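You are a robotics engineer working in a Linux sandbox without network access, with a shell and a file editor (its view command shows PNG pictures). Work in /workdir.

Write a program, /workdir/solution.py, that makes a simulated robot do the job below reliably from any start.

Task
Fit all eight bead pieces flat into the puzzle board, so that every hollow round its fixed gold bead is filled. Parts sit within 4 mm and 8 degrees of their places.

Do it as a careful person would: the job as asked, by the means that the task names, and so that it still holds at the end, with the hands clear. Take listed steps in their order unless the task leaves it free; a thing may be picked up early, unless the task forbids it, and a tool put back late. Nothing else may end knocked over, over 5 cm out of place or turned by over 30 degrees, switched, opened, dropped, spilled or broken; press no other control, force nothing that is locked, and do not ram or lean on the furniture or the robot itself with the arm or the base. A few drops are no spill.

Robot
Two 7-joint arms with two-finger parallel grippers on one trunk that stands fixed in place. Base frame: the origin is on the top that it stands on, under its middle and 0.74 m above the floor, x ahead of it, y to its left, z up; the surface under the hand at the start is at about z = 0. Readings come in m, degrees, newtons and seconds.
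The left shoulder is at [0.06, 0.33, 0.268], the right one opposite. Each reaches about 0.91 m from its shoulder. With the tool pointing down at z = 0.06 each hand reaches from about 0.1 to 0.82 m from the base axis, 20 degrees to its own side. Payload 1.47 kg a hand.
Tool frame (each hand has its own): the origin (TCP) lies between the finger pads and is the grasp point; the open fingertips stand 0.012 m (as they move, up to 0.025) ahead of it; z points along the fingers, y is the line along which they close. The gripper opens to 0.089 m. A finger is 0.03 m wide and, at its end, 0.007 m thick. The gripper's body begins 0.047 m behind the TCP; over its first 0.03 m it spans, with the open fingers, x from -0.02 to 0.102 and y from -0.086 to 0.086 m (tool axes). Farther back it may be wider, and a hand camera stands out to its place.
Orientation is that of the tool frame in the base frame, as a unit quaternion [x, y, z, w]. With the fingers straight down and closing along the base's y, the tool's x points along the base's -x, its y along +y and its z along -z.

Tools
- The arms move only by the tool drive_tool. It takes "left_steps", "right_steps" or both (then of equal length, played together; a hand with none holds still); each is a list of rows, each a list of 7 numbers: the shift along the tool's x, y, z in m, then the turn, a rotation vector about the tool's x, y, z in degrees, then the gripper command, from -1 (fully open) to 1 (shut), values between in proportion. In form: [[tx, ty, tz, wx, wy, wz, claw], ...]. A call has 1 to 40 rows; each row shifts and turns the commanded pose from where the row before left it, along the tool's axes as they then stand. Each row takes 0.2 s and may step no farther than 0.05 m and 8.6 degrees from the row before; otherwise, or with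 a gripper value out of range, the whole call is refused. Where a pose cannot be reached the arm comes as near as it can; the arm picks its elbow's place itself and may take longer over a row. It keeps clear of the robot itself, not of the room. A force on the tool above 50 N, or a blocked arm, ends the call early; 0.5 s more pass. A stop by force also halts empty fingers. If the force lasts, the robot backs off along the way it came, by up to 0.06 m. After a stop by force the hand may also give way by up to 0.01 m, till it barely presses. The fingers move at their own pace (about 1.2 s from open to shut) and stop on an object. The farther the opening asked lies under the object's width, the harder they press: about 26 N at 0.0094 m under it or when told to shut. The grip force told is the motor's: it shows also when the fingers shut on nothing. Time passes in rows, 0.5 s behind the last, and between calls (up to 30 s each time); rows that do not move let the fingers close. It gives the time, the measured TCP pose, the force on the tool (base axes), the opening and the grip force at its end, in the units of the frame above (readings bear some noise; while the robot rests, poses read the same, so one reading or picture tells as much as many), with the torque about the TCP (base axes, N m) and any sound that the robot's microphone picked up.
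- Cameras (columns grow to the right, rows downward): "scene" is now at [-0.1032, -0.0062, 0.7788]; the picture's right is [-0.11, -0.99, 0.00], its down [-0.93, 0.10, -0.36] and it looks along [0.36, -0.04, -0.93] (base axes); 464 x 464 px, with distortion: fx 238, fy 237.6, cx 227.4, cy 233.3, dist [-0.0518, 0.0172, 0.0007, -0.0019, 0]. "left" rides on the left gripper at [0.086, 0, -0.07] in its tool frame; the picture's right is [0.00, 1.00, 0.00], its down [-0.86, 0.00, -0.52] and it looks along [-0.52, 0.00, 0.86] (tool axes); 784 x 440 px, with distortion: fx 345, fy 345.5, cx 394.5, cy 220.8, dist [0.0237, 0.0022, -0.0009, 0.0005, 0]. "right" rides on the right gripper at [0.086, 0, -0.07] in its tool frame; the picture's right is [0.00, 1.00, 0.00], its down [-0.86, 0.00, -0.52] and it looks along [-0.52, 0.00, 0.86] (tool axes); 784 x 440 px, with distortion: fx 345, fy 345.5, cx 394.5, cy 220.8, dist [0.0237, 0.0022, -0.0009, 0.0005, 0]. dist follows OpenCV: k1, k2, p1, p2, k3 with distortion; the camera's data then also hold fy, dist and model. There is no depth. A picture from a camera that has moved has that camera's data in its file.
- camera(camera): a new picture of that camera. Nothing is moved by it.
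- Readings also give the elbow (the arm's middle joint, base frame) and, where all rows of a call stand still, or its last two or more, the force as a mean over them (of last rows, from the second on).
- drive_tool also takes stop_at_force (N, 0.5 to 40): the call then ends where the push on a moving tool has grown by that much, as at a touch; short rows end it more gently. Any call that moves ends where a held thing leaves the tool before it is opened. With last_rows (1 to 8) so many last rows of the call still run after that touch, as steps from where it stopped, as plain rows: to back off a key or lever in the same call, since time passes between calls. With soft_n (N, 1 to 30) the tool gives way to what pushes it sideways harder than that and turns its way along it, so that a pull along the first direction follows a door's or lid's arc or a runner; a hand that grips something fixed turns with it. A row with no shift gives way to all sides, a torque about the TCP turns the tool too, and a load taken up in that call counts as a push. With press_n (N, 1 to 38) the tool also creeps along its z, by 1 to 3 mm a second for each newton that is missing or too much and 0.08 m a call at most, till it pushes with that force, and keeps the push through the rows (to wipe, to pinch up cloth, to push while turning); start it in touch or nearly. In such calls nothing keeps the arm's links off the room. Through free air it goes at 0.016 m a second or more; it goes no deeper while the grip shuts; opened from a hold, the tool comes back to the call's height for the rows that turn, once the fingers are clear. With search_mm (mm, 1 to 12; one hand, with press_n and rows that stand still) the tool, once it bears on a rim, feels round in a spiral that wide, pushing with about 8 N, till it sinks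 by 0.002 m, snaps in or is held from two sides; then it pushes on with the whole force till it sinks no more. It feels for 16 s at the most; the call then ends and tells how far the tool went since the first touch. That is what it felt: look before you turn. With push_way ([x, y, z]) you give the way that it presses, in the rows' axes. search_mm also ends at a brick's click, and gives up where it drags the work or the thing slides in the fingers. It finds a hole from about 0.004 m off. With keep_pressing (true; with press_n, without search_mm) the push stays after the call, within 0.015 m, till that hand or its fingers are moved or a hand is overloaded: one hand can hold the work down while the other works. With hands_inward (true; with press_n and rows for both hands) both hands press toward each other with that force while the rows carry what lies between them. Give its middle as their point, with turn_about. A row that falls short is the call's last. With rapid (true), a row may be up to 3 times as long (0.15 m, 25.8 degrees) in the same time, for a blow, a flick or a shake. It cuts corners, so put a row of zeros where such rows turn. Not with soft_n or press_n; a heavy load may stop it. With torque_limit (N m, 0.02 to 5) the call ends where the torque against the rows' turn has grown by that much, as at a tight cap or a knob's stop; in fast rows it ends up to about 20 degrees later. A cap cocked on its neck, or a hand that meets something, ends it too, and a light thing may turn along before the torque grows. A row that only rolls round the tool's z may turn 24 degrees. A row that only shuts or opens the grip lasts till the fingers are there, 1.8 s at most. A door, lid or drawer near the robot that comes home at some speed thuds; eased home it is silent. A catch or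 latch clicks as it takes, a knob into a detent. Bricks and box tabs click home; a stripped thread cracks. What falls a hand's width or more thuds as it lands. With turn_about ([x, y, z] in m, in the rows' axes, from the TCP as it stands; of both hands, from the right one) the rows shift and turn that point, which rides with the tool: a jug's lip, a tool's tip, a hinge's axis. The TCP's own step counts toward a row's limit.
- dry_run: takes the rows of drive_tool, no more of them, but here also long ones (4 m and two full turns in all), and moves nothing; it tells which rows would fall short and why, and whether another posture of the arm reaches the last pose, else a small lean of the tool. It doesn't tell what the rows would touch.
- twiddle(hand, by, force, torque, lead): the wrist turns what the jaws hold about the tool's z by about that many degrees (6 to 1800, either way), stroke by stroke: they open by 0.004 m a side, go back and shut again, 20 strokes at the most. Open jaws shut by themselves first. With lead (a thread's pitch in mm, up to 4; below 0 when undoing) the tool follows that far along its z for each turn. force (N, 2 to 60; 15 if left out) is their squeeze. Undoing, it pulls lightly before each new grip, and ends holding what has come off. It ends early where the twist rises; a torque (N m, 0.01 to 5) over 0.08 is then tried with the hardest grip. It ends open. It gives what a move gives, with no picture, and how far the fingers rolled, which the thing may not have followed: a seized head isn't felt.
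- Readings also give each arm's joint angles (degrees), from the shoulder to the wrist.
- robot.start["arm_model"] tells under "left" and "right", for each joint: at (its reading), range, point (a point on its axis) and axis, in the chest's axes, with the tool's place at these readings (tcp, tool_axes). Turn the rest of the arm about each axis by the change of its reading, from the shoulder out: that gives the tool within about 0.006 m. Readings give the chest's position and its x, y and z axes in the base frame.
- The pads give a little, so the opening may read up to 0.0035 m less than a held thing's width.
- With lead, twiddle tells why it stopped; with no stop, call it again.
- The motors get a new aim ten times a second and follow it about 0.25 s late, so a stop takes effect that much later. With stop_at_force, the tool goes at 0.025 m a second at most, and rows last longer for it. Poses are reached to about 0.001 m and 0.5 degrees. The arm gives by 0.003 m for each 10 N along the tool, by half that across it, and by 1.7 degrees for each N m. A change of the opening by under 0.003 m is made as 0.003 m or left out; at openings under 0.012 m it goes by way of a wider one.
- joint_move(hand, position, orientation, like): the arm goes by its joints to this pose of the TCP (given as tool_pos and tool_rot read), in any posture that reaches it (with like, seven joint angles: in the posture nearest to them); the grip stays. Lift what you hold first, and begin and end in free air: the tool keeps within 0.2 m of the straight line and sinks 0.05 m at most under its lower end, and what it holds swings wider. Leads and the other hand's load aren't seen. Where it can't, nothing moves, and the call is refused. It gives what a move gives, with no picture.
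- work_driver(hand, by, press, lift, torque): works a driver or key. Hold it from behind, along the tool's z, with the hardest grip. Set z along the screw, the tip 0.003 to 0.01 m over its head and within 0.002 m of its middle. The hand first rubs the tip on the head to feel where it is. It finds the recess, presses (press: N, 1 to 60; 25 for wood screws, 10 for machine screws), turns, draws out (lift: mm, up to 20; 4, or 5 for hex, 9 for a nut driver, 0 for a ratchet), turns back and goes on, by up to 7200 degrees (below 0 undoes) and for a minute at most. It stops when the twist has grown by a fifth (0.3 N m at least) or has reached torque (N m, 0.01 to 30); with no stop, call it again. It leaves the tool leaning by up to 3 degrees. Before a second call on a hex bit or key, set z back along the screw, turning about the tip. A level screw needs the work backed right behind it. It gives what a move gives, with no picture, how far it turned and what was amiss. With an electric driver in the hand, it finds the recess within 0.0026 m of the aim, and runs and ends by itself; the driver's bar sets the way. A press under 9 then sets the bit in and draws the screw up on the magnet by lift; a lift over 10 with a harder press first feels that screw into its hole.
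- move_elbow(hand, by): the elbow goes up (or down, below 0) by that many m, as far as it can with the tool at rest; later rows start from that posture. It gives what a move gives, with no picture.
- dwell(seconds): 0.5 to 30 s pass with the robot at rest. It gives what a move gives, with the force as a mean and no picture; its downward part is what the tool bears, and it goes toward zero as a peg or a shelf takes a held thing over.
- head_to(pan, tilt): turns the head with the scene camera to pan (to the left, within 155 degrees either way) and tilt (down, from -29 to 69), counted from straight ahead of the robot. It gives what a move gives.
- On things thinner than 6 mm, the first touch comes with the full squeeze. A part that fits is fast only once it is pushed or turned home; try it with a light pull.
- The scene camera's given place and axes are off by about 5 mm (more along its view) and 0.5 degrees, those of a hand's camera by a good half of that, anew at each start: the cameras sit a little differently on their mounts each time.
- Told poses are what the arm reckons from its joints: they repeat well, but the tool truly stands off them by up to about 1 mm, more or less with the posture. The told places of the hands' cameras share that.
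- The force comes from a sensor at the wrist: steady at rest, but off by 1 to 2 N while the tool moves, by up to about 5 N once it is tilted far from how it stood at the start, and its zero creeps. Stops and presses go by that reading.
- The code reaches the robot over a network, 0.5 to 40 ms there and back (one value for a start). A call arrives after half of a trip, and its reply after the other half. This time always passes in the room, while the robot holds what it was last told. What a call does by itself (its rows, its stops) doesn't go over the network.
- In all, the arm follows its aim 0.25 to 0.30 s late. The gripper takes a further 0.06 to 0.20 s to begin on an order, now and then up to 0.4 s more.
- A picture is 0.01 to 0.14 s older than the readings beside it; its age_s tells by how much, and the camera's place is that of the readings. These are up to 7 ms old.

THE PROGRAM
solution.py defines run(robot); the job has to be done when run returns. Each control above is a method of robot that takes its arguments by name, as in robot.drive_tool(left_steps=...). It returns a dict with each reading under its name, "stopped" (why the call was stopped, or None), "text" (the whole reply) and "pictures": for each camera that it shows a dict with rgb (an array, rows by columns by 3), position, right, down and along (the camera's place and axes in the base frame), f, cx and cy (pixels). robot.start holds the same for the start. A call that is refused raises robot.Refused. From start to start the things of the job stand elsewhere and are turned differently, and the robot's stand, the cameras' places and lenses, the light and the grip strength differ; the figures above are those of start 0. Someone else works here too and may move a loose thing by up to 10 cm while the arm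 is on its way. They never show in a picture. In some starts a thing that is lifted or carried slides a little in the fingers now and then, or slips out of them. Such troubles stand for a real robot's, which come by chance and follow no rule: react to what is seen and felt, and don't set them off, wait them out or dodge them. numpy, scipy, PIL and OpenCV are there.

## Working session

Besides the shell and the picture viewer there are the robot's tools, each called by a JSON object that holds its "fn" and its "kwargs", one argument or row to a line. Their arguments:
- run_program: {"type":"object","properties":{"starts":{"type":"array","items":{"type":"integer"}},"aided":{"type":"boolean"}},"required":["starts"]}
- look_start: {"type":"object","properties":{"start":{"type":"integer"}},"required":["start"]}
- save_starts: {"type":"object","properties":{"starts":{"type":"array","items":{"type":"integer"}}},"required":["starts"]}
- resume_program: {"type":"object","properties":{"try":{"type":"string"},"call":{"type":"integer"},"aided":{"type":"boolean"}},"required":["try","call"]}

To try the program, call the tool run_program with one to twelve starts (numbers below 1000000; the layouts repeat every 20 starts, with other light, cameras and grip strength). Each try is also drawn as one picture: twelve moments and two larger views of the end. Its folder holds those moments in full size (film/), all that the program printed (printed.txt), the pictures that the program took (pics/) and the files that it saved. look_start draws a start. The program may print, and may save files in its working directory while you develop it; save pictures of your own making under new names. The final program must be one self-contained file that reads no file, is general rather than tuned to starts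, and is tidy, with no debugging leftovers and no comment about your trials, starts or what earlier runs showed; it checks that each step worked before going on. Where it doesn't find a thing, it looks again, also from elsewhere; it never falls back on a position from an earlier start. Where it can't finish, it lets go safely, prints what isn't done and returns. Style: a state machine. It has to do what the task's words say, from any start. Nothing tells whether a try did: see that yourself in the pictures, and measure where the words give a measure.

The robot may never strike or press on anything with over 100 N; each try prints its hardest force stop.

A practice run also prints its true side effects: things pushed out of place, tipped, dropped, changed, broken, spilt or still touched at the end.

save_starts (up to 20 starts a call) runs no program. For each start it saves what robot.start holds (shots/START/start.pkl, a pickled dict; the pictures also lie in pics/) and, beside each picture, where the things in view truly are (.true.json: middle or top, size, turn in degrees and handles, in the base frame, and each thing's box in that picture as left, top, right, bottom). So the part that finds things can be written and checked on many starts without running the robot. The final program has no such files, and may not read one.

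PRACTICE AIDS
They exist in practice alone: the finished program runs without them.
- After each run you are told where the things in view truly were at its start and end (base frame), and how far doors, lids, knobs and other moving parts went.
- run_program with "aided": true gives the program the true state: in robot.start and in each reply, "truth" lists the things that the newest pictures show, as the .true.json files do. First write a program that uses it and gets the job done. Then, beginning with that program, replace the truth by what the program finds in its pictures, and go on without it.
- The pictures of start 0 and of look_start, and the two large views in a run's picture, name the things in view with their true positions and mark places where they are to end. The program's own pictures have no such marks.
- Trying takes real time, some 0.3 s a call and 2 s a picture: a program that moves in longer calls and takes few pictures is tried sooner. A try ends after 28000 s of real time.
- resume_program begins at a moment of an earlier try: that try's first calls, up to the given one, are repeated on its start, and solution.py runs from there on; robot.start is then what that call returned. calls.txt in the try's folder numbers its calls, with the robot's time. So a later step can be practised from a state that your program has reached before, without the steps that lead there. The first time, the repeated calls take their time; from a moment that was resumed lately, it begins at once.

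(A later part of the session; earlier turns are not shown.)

View /workdir/viz/scene_0.png

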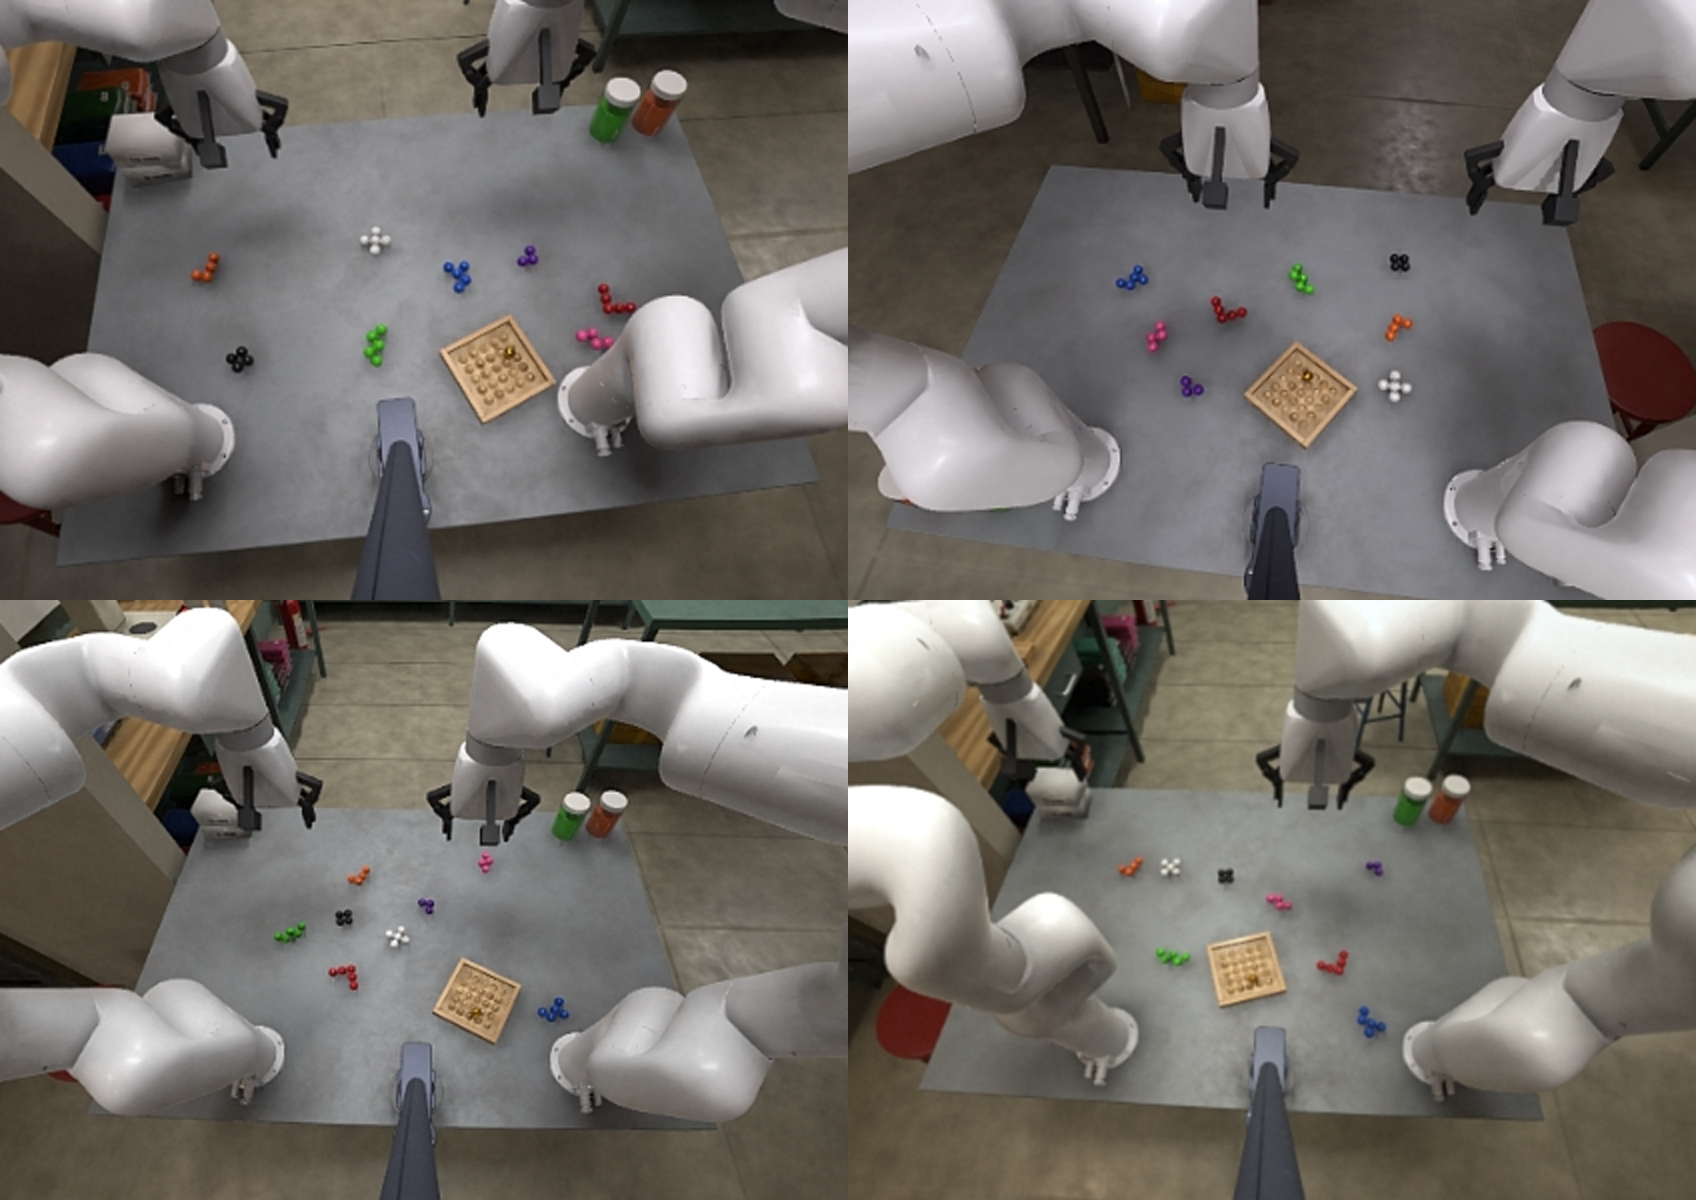

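View /workdir/viz/scene_4.png

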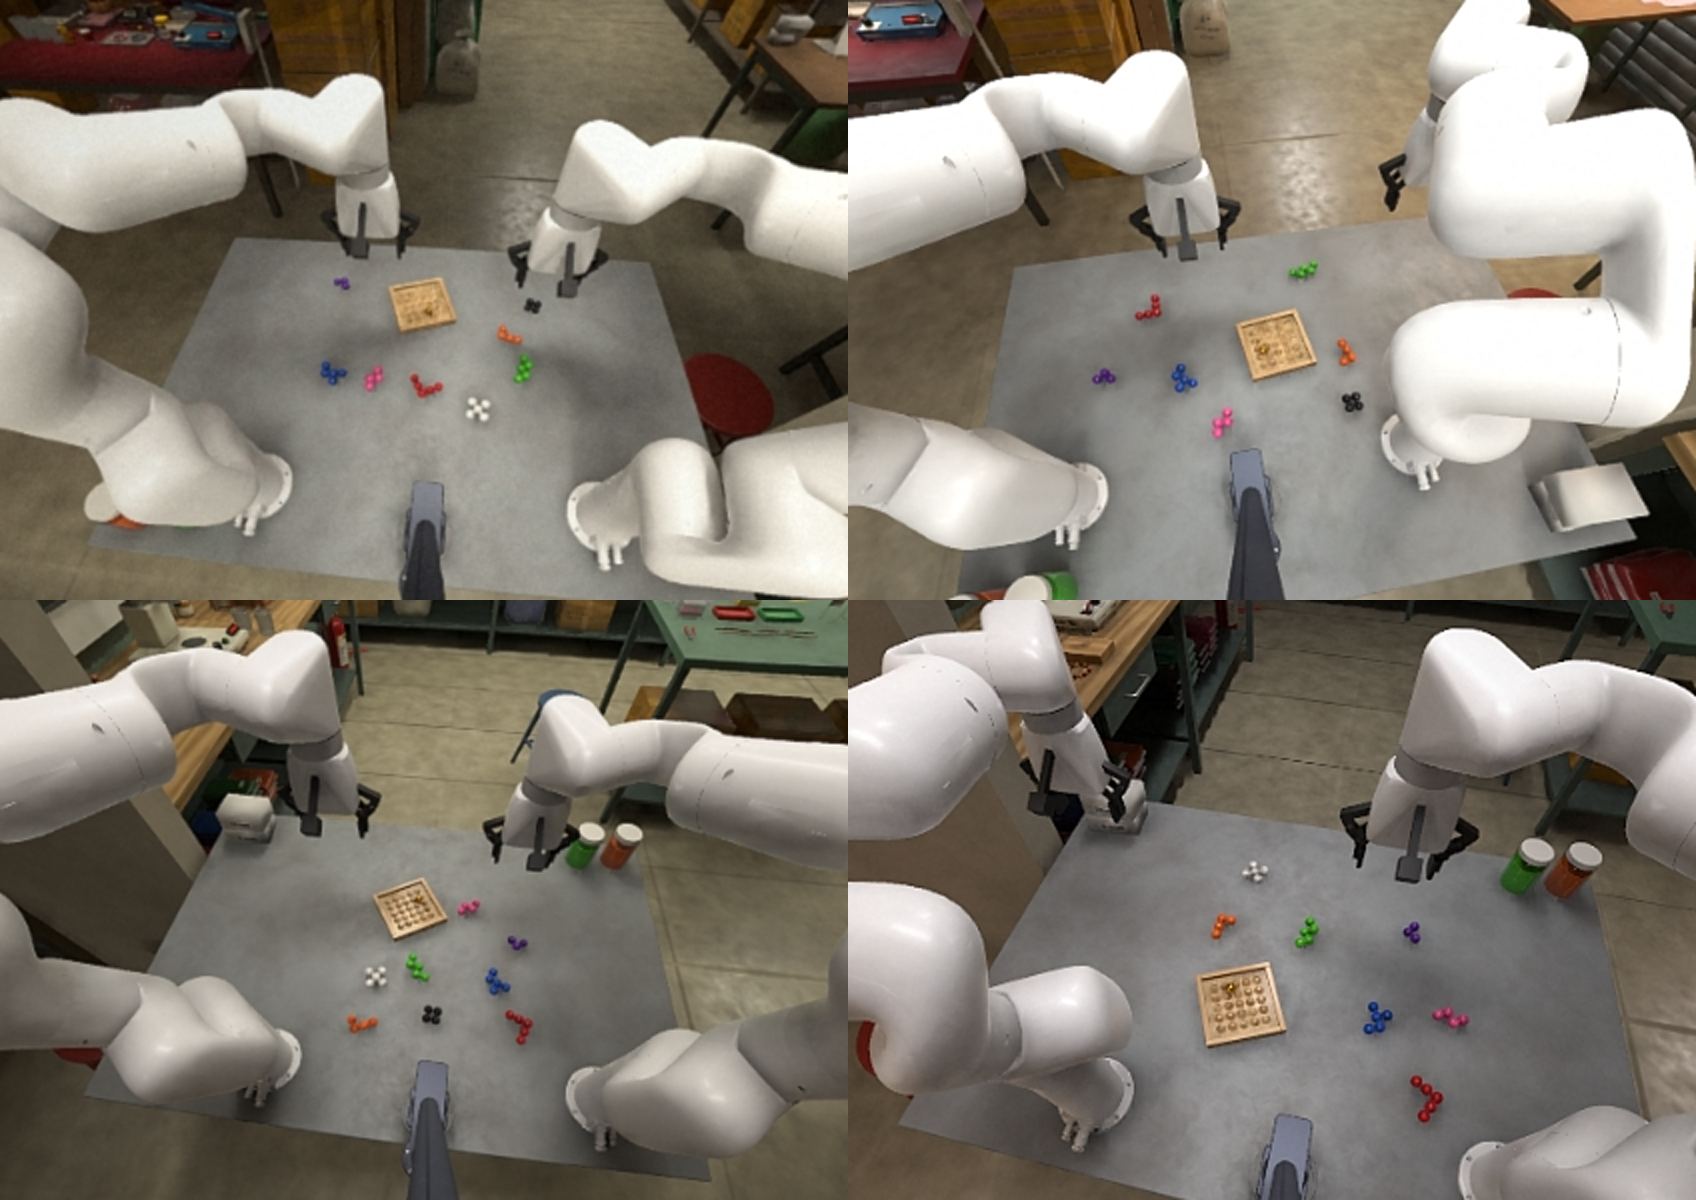

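View /workdir/viz/scene_8.png

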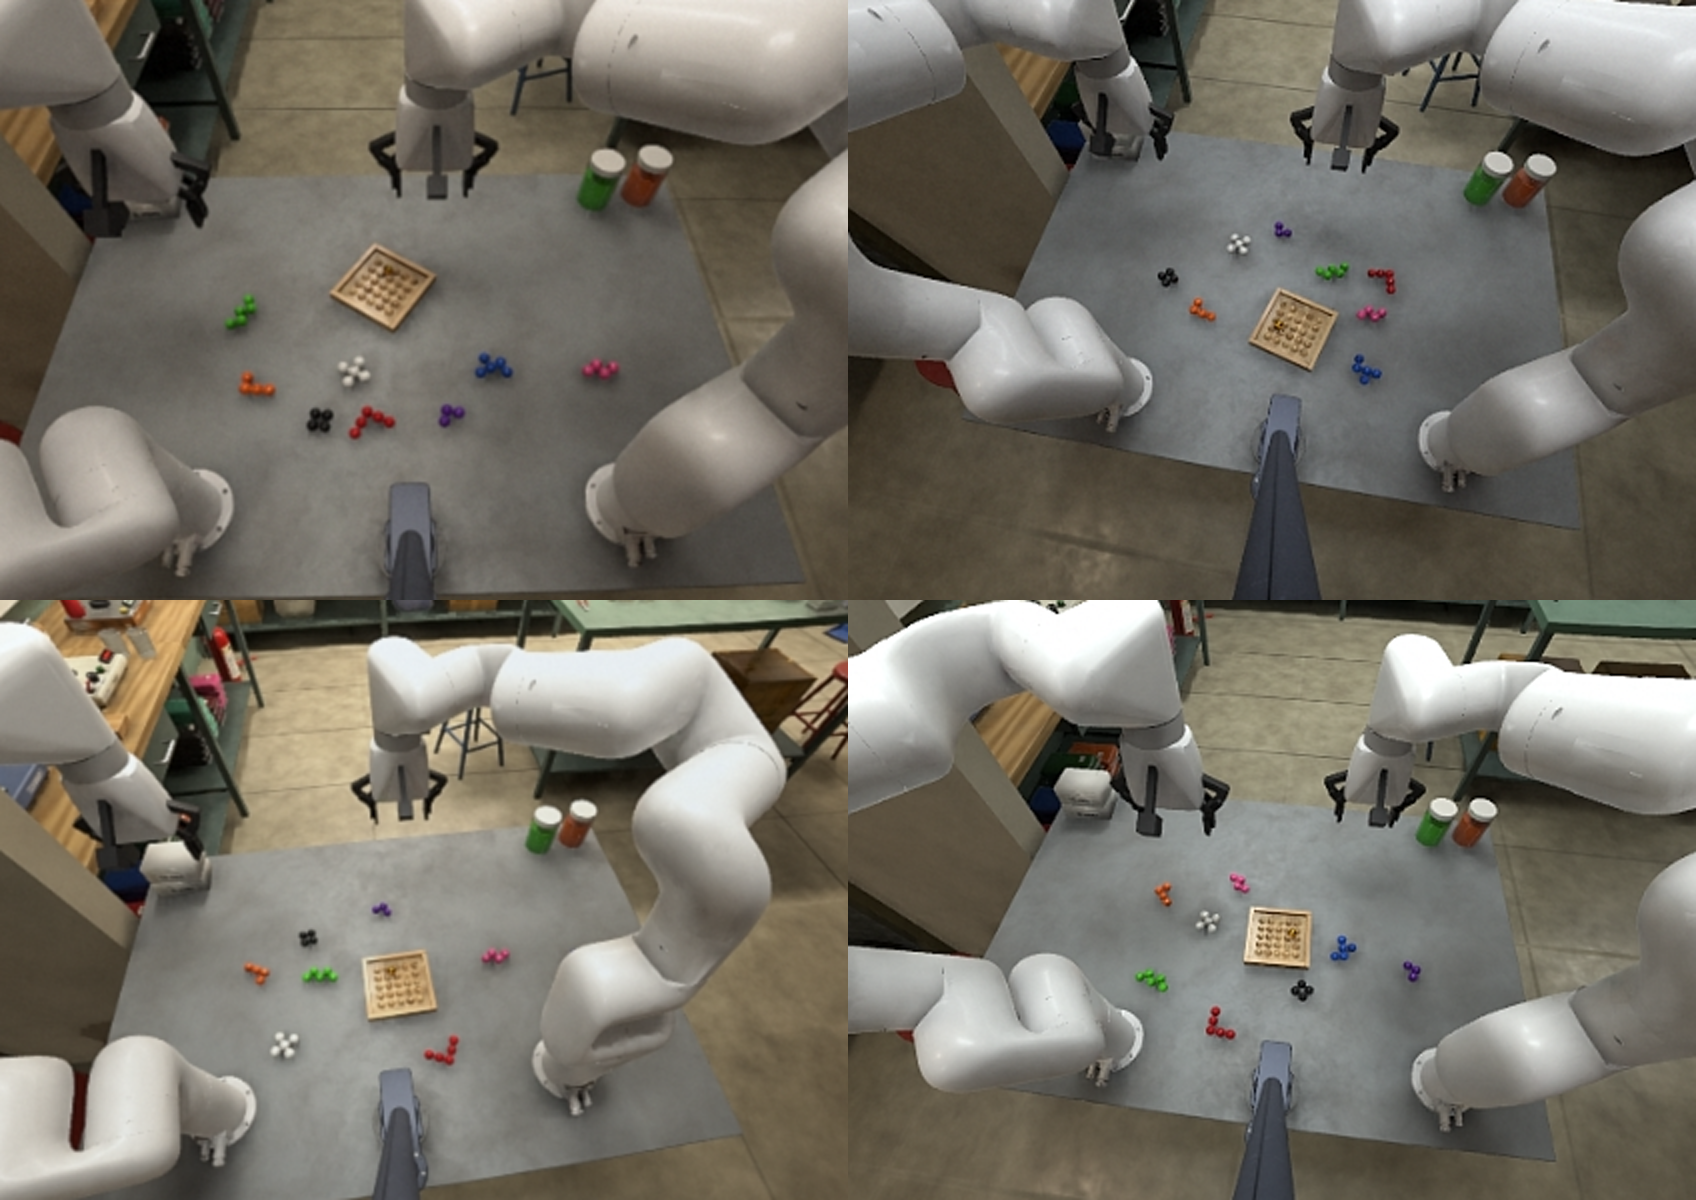

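View /workdir/viz/scene_12.png

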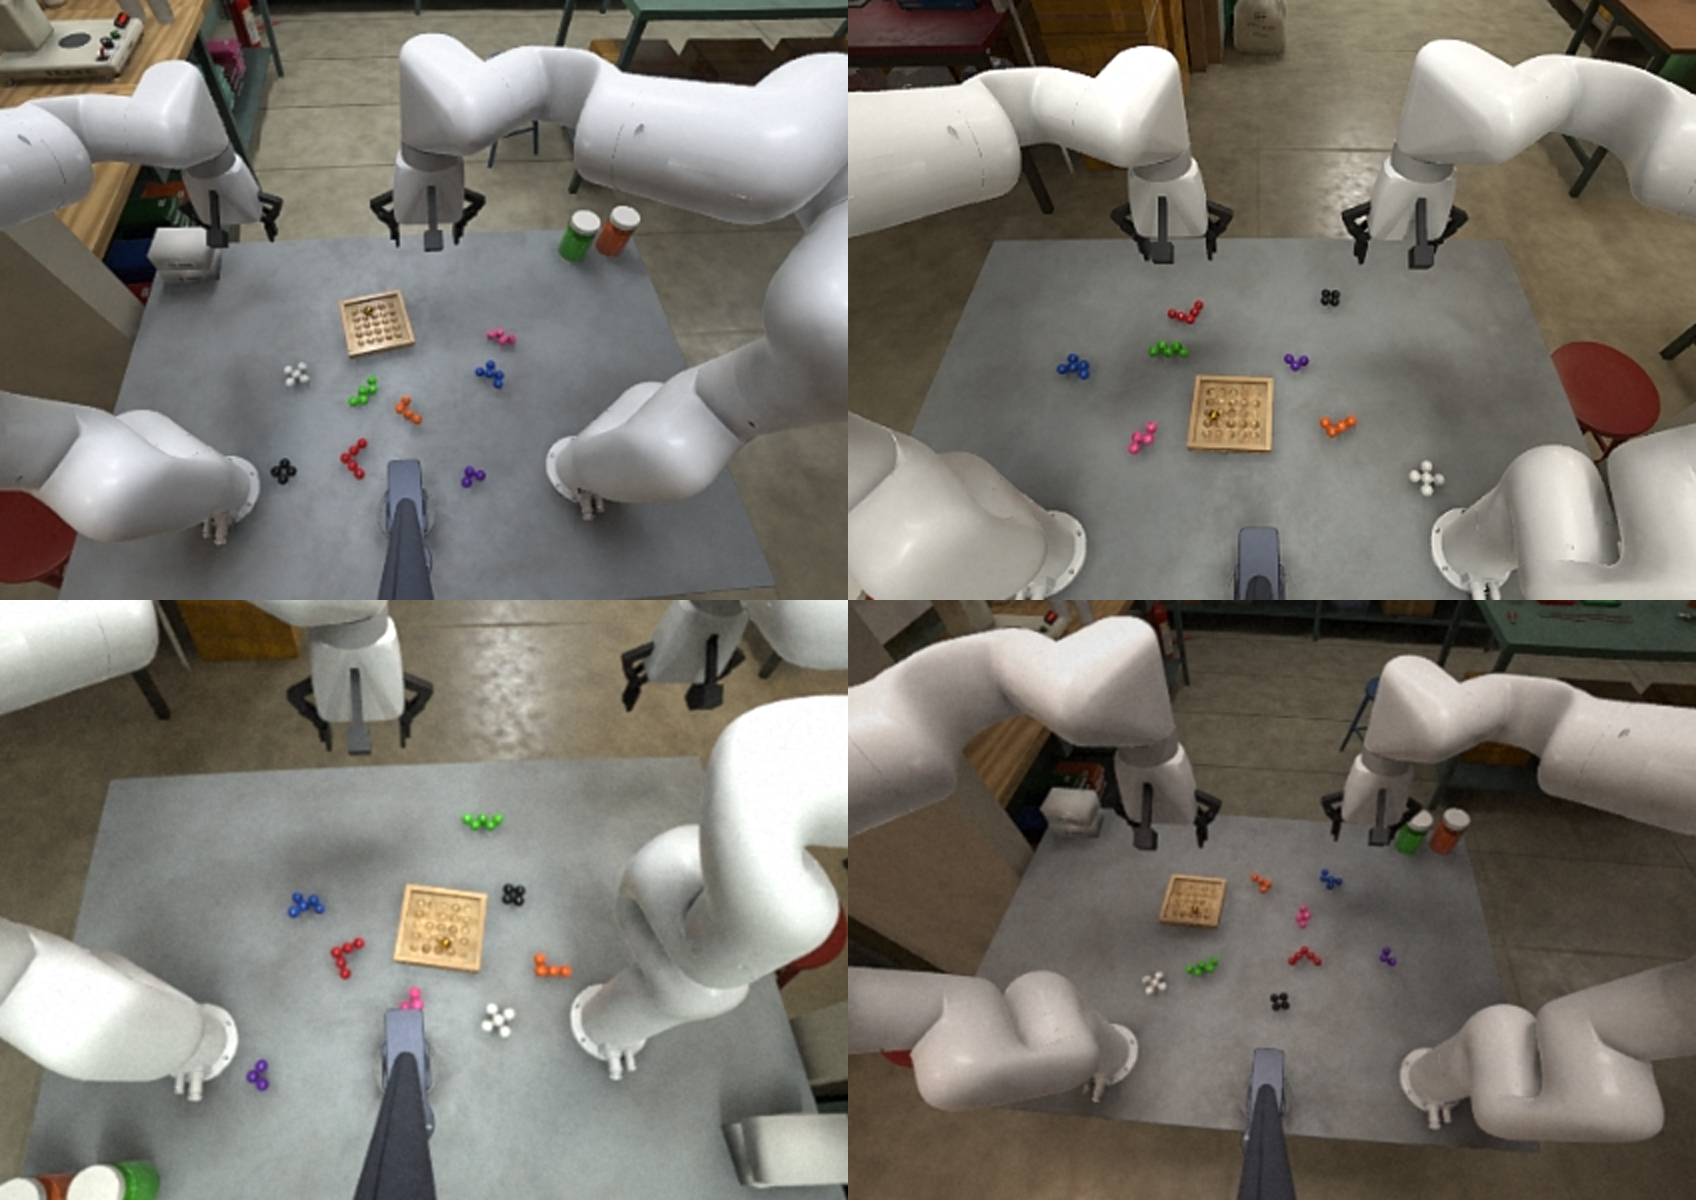

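View /workdir/viz/scene_16.png

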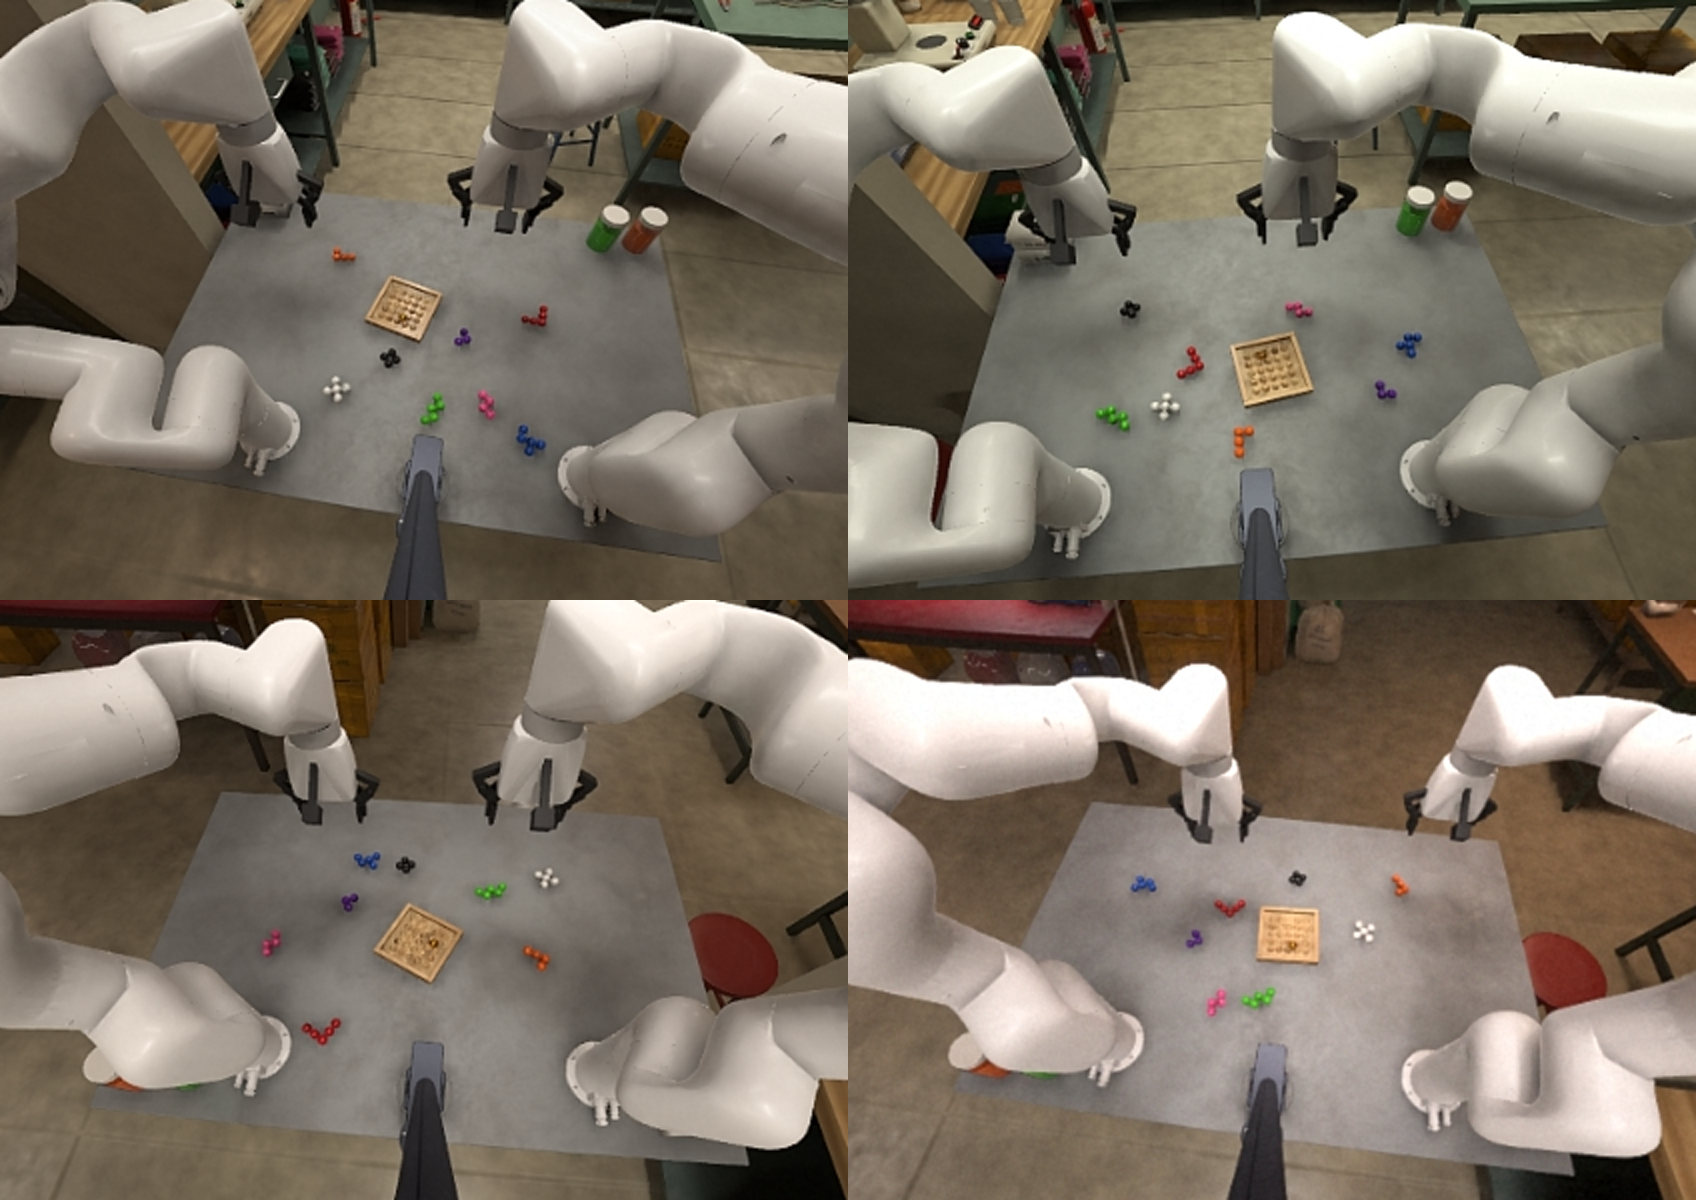

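```bash
cd /workdir; mkdir -p dev; cat > dev/base.py <<'EOF'
import numpy as np, pickle, time, os
from scipy.spatial.transform import Rotation as Rot

def down(yaw):
    """tool pointing down; yaw 0 = tool x along -X"""
    return Rot.from_euler('z', yaw, degrees=True).as_matrix() @ np.diag([-1., 1., -1.])

class H:
    def __init__(s, robot):
        s.r = robot; s.last = robot.start; s.grip = {'left': -1, 'right': -1}; s.log = []
    def pose(s, h):
        return np.array(s.last[h+'_tool_pos']), Rot.from_quat(s.last[h+'_tool_rot']).as_matrix()
    def rows(s, h, p1, R1, grip=None, step=0.04, astep=8.0):
        p0, R0 = s.pose(h)
        if grip is not None: s.grip[h] = grip
        rv = Rot.from_matrix(R0.T @ R1).as_rotvec()
        n = int(max(1, np.ceil(np.linalg.norm(p1-p0)/step), np.ceil(np.degrees(np.linalg.norm(rv))/astep)))
        out = []; R = R0
        for i in range(n):
            d = R.T @ (np.array(p1)-p0)/n
            out.append([*map(float, d), *map(float, np.degrees(rv)/n), s.grip[h]])
            R = R @ Rot.from_rotvec(rv/n).as_matrix()
        return out
    def go(s, h, p1, R1, grip=None, step=0.04, **kw):
        rows = s.rows(h, np.array(p1, float), R1, grip, step)
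        t = time.time()
        s.last = s.r.drive_tool(**{h+'_steps': rows}, **kw)
        p, R = s.pose(h)
        print('go', h, np.round(p1, 4), '->', p, 'ang err %.2f' % np.degrees(Rot.from_matrix(R.T@R1).magnitude()), s.last['stopped'], list(s.last.get('pictures', {})), s.last[h+'_joint angles'], 'F', s.last[h+'_wrist_force'], 'gap', s.last[h+'_finger_gap'], s.last[h+'_gripper_force'], 't', s.last['time_s'], 'real %.1f' % (time.time()-t))
        s.log.append(s.last)
        return s.last
    def save(s):
        pickle.dump(s.log, open('log.pkl', 'wb'))
EOF
cat > dev/e1.py <<'EOF'
def run(robot):
    print(os.getcwd(), os.listdir('.'))
    h = H(robot)
    T = robot.start['truth']
    print(T)
    things = T['things'] if isinstance(T, dict) else T
    b = [t for t in things if t['name'] == 'puzzle board'][0]
    c = np.array(b['centre'])
    hand = 'left' if c[1] > 0 else 'right'
    yaw = (b['yaw'] + 45) % 90 - 45
    for z, back in [(0.2, 0.03), (0.12, 0.0), (0.08, 0.0), (0.06, 0.0)]:
        R = down(yaw)
        r = h.go(hand, [c[0]+R[0,0]*back, c[1]+R[1,0]*back, z], R)
    print(r['text'])
    print(r.keys())
    # tilted to look straight down and very oblique
    R = down(yaw) @ Rot.from_euler('y', 31, degrees=True).as_matrix()
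    p = np.array([c[0], c[1], 0.17]) - R @ np.array([0.086, 0, -0.07])
    h.go(hand, p, R)
    R = down(yaw) @ Rot.from_euler('y', -25, degrees=True).as_matrix()
    p = np.array([c[0], c[1], 0.015]) - R @ np.array([0, 0, 0.08])
    h.go(hand, p, R)
    h.go(hand, [c[0], c[1], 0.12], down(0))
    for t in things:
        if t['name'].startswith('bead'):
            q = t['centre']
            if (q[1] > -0.1) == (hand == 'left'):
                h.go(hand, [q[0], q[1], 0.08], down(0))
    r = robot.dry_run(**{hand+'_steps': [[0, 0, 0, 0, 0, 200, -1], [0, 0, 0, 0, 0, -400, -1]]})
    print(r)
    r = robot.camera(camera=hand)
    print(r['text'], r.keys())
    h.save()
EOF
cat dev/base.py dev/e1.py > solution.py
```

```text
(no output)
```

{"fn": "run_program", "kwargs": {
  "starts": [8],
  "aided": true
}}

```text
start 8: the program ran to its end; ended at 19 s after 15 calls; force stops 0; side effects: none; picture: runs/002_start8/film.png
truly, at the start (base frame, m): puzzle board middle [0.467, 0.045, 0.015], turned -124.0 degrees; bead puzzle piece middle [0.188, 0.06, 0.01], turned -117.0 degrees; bead puzzle piece middle [0.269, 0.255, 0.01], turned 86.0 degrees; bead puzzle piece middle [0.294, -0.141, 0.01], turned 27.0 degrees; bead puzzle piece middle [0.415, 0.308, 0.01], turned -162.0 degrees; bead puzzle piece middle [0.289, 0.094, 0.01], turned -115.0 degrees; bead puzzle piece middle [0.204, -0.07, 0.01], turned 166.0 degrees; bead puzzle piece middle [0.288, -0.333, 0.01], turned 124.0 degrees; bead puzzle piece middle [0.202, 0.145, 0.01], turned 172.0 degrees
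truly, at the end (base frame, m): puzzle board middle [0.467, 0.045, 0.015], turned -124.0 degrees; bead puzzle piece middle [0.188, 0.06, 0.01], turned -117.0 degrees; bead puzzle piece middle [0.269, 0.255, 0.01], turned 86.0 degrees; bead puzzle piece middle [0.294, -0.141, 0.01], turned 27.0 degrees; bead puzzle piece middle [0.415, 0.308, 0.01], turned -162.0 degrees; bead puzzle piece middle [0.289, 0.094, 0.01], turned -115.0 degrees; bead puzzle piece middle [0.204, -0.07, 0.01], turned 166.0 degrees; bead puzzle piece middle [0.288, -0.333, 0.01], turned 124.0 degrees; bead puzzle piece middle [0.202, 0.145, 0.01], turned 172.0 degrees
4 real 1.8
go left [0.415 0.308 0.08 ] -> [0.4154 0.3079 0.0795] ang err 0.41 None [] [82.9, -31.3, -81.9, 148.1, -44.7, 46.9, -143.6] F [-0.2, 0.2, 0.0] gap 0.0888 0.1 t 12.8 real 1.9
go left [0.289 0.094 0.08 ] -> [0.2897 0.0945 0.0802] ang err 0.26 None [] [103.0, -20.8, -61.0, 155.4, -29.8, 38.8, -112.3] F [-0.1, -0.2, -0.1] gap 0.0888 0.0 t 15.6 real 1.9
go left [ 0.204 -0.07   0.08 ] -> [ 0.2051 -0.0702  0.0797] ang err 0.34 None [] [128.2, 11.7, -57.9, 136.4, 16.1, 38.8, -121.8] F [0.6, -0.2, 0.2] gap 0.0888 0.2 t 17.2 real 1.5
go left [0.202 0.145 0.08 ] -> [0.2015 0.1446 0.079 ] ang err 0.63 None [] [90.5, -45.6, -49.0, 172.3, -44.2, 50.3, -96.8] F [-0.2, -0.1, -0.2] gap 0.0888 0.1 t 19.0 real 1.5
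{'stopped': None, 'text': 'left hand would fall short: row 1, 2 (row 1: joint 2, 7 at its end (1 is at the shoulder); short by 0.002 m and 94.0 degrees; another posture of the arm reaches the last pose)', 'left hand would fall short': 'row 1, 2 (row 1: joint 2, 7 at its end (1 is at the shoulder); short by 0.002 m and 94.0 degrees; another posture of the arm reaches the last pose)', 'truth': [{'name': 'puzzle board', 'centre': [0.467, 0.045, 0.015], 'size': [0.143, 0.143, 0.03], 'yaw': -124.0, 'tilt': 0, 'foot_top_z': [0.0, 0.03]}, {'name': 'bead puzzle piece', 'centre': [0.188, 0.06, 0.01], 'size': [0.061, 0.061, 0.02], 'yaw': -117.0, 'tilt': 0, 'foot_top_z': [0.0, 0.02]}, {'name': 'bead puzzle piece', 'centre': [0.269, 0.255, 0.01], 'size': [0.061, 0.041, 0.02], 'yaw': 86.0, 'tilt': 0, 'foot_top_z': [0.0, 0.02]}, {'name': 'bead puzzle piece', 'centre': [0.294, -0.141, 0.01], 'size': [0.061, 0.061, 0.02], 'yaw': 27.0, 'tilt': 0, 'foot_top_z': [0.0, 0.02]}, {'name': 'bead puzzle piece', 'centre': [0.415, 0.308, 0.01], 'size': [0.061, 0.061, 0.02], 'yaw': -162.0, 'tilt': 0, 'foot_top_z': [0.0, 0.02]}, {'name': 'bead puzzle piece', 'centre': [0.289, 0.094, 0.01], 'size': [0.061, 0.061, 0.02], 'yaw': -115.0, 'tilt': 0, 'foot_top_z': [0.0, 0.02]}, {'name': 'bead puzzle piece', 'centre': [0.204, -0.07, 0.01], 'size': [0.041, 0.041, 0.02], 'yaw': 166.0, 'tilt': 0, 'foot_top_z': [0.0, 0.02]}, {'name': 'bead puzzle piece', 'centre': [0.288, -0.333, 0.01], 'size': [0.061, 0.041, 0.02], 'yaw': 124.0, 'tilt': 0, 'foot_top_z': [0.0, 0.02]}, {'name': 'bead puzzle piece', 'centre': [0.202, 0.145, 0.01], 'size': [0.041, 0.041, 0.02], 'yaw': 172.0, 'tilt': 0, 'foot_top_z': [0.0, 0.02]}], 'pictures': {}}
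taken dict_keys(['stopped', 'text', 'taken', 'truth', 'pictures'])
```

```bash
cd /workdir; ls -R runs/002_start8 | head -40; cut -c1-400 runs/002_start8/printed.txt | head -50; cat runs/002_start8/calls.txt | cut -c1-200
```

```text
runs/002_start8:
calls.txt
film
film.png
log.pkl
pics
printed.txt
solution.py

runs/002_start8/film:
00_0s.png
01_0s.png
02_5s.png
03_5s.png
04_5s.png
05_10s.png
06_10s.png
07_16s.png
08_16s.png
09_16s.png
10_19s.png
11_19s.png

runs/002_start8/pics:
000_left.json
000_left.png
000_right.json
000_right.png
000_scene.json
000_scene.png
018_left.json
018_left.png
/workdir/runs/002_start8 ['.link', 'solution.py', 'printed.txt', 'pics']
[{'name': 'puzzle board', 'centre': [0.467, 0.045, 0.015], 'size': [0.143, 0.143, 0.03], 'yaw': -124.0, 'tilt': 0, 'foot_top_z': [0.0, 0.03]}, {'name': 'bead puzzle piece', 'centre': [0.188, 0.06, 0.01], 'size': [0.061, 0.061, 0.02], 'yaw': -117.0, 'tilt': 0, 'foot_top_z': [0.0, 0.02]}, {'name': 'bead puzzle piece', 'centre': [0.269, 0.255, 0.01], 'size': [0.061, 0.041, 0.02], 'yaw': 86.0, 'tilt':
go left [0.4421 0.0618 0.2   ] -> [0.4485 0.0628 0.1992] ang err 3.07 None [] [135.8, -2.1, -101.3, 122.0, -0.7, 55.3, -177.8] F [-5.7, 12.7, 4.9] gap 0.0888 0.1 t 2.6 real 2.4
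go left [0.467 0.045 0.12 ] -> [0.4511 0.0587 0.1783] ang err 3.40 None [] [139.0, -9.2, -102.6, 123.6, -10.6, 51.5, -171.7] F [-7.4, 11.7, 7.5] gap 0.0888 0.1 t 3.4 real 0.9
go left [0.467 0.045 0.08 ] -> [0.4514 0.0589 0.178 ] ang err 3.60 None [] [138.8, -9.0, -102.4, 123.8, -10.5, 51.1, -171.8] F [-8.4, 13.1, 8.6] gap 0.0888 0.1 t 4.2 real 0.9
go left [0.467 0.045 0.06 ] -> [0.4514 0.059  0.178 ] ang err 3.60 None [] [138.8, -9.0, -102.4, 123.8, -10.5, 51.1, -171.8] F [-8.6, 13.0, 8.9] gap 0.0888 0.1 t 5.0 real 0.8
time_s: 5.0
left_tool_pos: [0.4514, 0.059, 0.178]
left_tool_rot: [0.293, 0.956, -0.016, 0.027]
left_wrist_force: [-8.6, 13.0, 8.9]
left_torque: [-2.09, -1.35, -0.03]
left_finger_gap: 0.0888
left_gripper_force: 0.1
left_joint angles: [138.8, -9.0, -102.4, 123.8, -10.5, 51.1, -171.8]
left_elbow: [0.1371, 0.3291, 0.5559]
left hand out of reach, approached as far as the arm can: row 1 (row 1: the arm would meet the other arm; short by 0.04 m and 1.0 degrees)
right_tool_pos: [0.4667, -0.0488, 0.2606]
right_tool_rot: [0.019, 1.0, -0.004, -0.012]
right_wrist_force: [8.5, -12.9, -8.8]
right_torque: [0.06, 0.52, -0.72]
right_finger_gap: 0.0844
right_gripper_force: 0.1
right_joint angles: [26.6, 4.7, 8.2, 105.8, -0.3, 70.9, -142.9]
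right_elbow: [0.124, -0.2887, 0.5561]
left joints allow a turn about the tool's z of: [40.0, -350.0]
chest position: [0.0, -0.0, 0.2681]
chest axes: [[1.0, 0.0, 0.0], [0.0, 1.0, 0.0], [0.0, 0.0, 1.0]]
head pan, tilt: [-0.8, 61.0]
dict_keys(['stopped', 'text', 'time_s', 'left_tool_pos', 'left_tool_rot', 'left_wrist_force', 'left_torque', 'left_finger_gap', 'left_gripper_force', 'left_joint angles', 'left_elbow', 'left hand out of reach, approached as far as the arm can', 'right_tool_pos', 'right_tool_rot', 'right_wrist_force', 'right_torque', 'right_finger_gap', 'right_gripper_force', 'right_joint angles', 'right_elbow', "l
go left [0.4982 0.0239 0.0657] -> [0.4514 0.059  0.178 ] ang err 34.50 None [] [138.8, -9.0, -102.4, 123.8, -10.5, 51.1, -171.8] F [-8.5, 12.9, 8.9] gap 0.0888 0.2 t 5.8 real 1.1
go left [0.439  0.0639 0.0875] -> [0.4511 0.0586 0.1765] ang err 21.52 None [] [139.0, -9.3, -102.6, 124.0, -10.8, 50.9, -171.5] F [-8.4, 12.8, 8.7] gap 0.0888 0.1 t 6.6 real 0.8
go left [0.467 0.045 0.12 ] -> [0.4511 0.0586 0.1765] ang err 34.26 None [] [139.0, -9.3, -102.6, 124.0, -10.8, 50.9, -171.5] F [-8.4, 12.6, 8.4] gap 0.0888 0.0 t 7.4 real 0.8
go left [0.188 0.06  0.08 ] -> [0.4511 0.0586 0.1765] ang err 34.26 None [] [139.0, -9.3, -102.6, 124.0, -10.8, 50.9, -171.5] F [-8.4, 12.7, 8.5] gap 0.0888 0.0 t 8.2 real 0.8
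go left [0.269 0.255 0.08 ] -> [0.2608 0.2592 0.0998] ang err 3.89 None [] [61.4, -54.4, -46.9, 170.8, -42.9, 64.8, -126.5] F [0.2, 0.0, 0.0] gap 0.0888 0.0 t 10.4 real 1.8
go left [0.415 0.308 0.08 ] -> [0.4154 0.3079 0.0795] ang err 0.41 None [] [82.9, -31.3, -81.9, 148.1, -44.7, 46.9, -143.6] F [-0.2, 0.2, 0.0] gap 0.0888 0.1 t 12.8 real 1.9
go left [0.289 0.094 0.08 ] -> [0.2897 0.0945 0.0802] ang err 0.26 None [] [103.0, -20.8, -61.0, 155.4, -29.8, 38.8, -112.3] F [-0.1, -0.2, -0.1] gap 0.0888 0.0 t 15.6 real 1.9
go left [ 0.204 -0.07   0.08 ] -> [ 0.2051 -0.0702  0.0797] ang err 0.34 None [] [128.2, 11.7, -57.9, 136.4, 16.1, 38.8, -121.8] F [0.6, -0.2, 0.2] gap 0.0888 0.2 t 17.2 real 1.5
go left [0.202 0.145 0.08 ] -> [0.2015 0.1446 0.079 ] ang err 0.63 None [] [90.5, -45.6, -49.0, 172.3, -44.2, 50.3, -96.8] F [-0.2, -0.1, -0.2] gap 0.0888 0.1 t 19.0 real 1.5
{'stopped': None, 'text': 'left hand would fall short: row 1, 2 (row 1: joint 2, 7 at its end (1 is at the shoulder); short by 0.002 m and 94.0 degrees; another posture of the arm reaches the last pose)', 'left hand would fall short': 'row 1, 2 (row 1: joint 2, 7 at its end (1 is at the shoulder); short by 0.002 m and 94.0 degrees; another posture of the arm reaches the last pose)', 'truth': [{'na
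taken dict_keys(['stopped', 'text', 'taken', 'truth', 'pictures'])
1 2.6 s drive_tool
2 3.4 s drive_tool
3 4.2 s drive_tool
4 5.0 s drive_tool
5 5.8 s drive_tool
6 6.6 s drive_tool
7 7.4 s drive_tool
8 8.2 s drive_tool
9 10.4 s drive_tool
10 12.8 s drive_tool
11 15.6 s drive_tool
12 17.2 s drive_tool
13 19.0 s drive_tool
14 19.0 s dry_run
15 19.1 s camera
```

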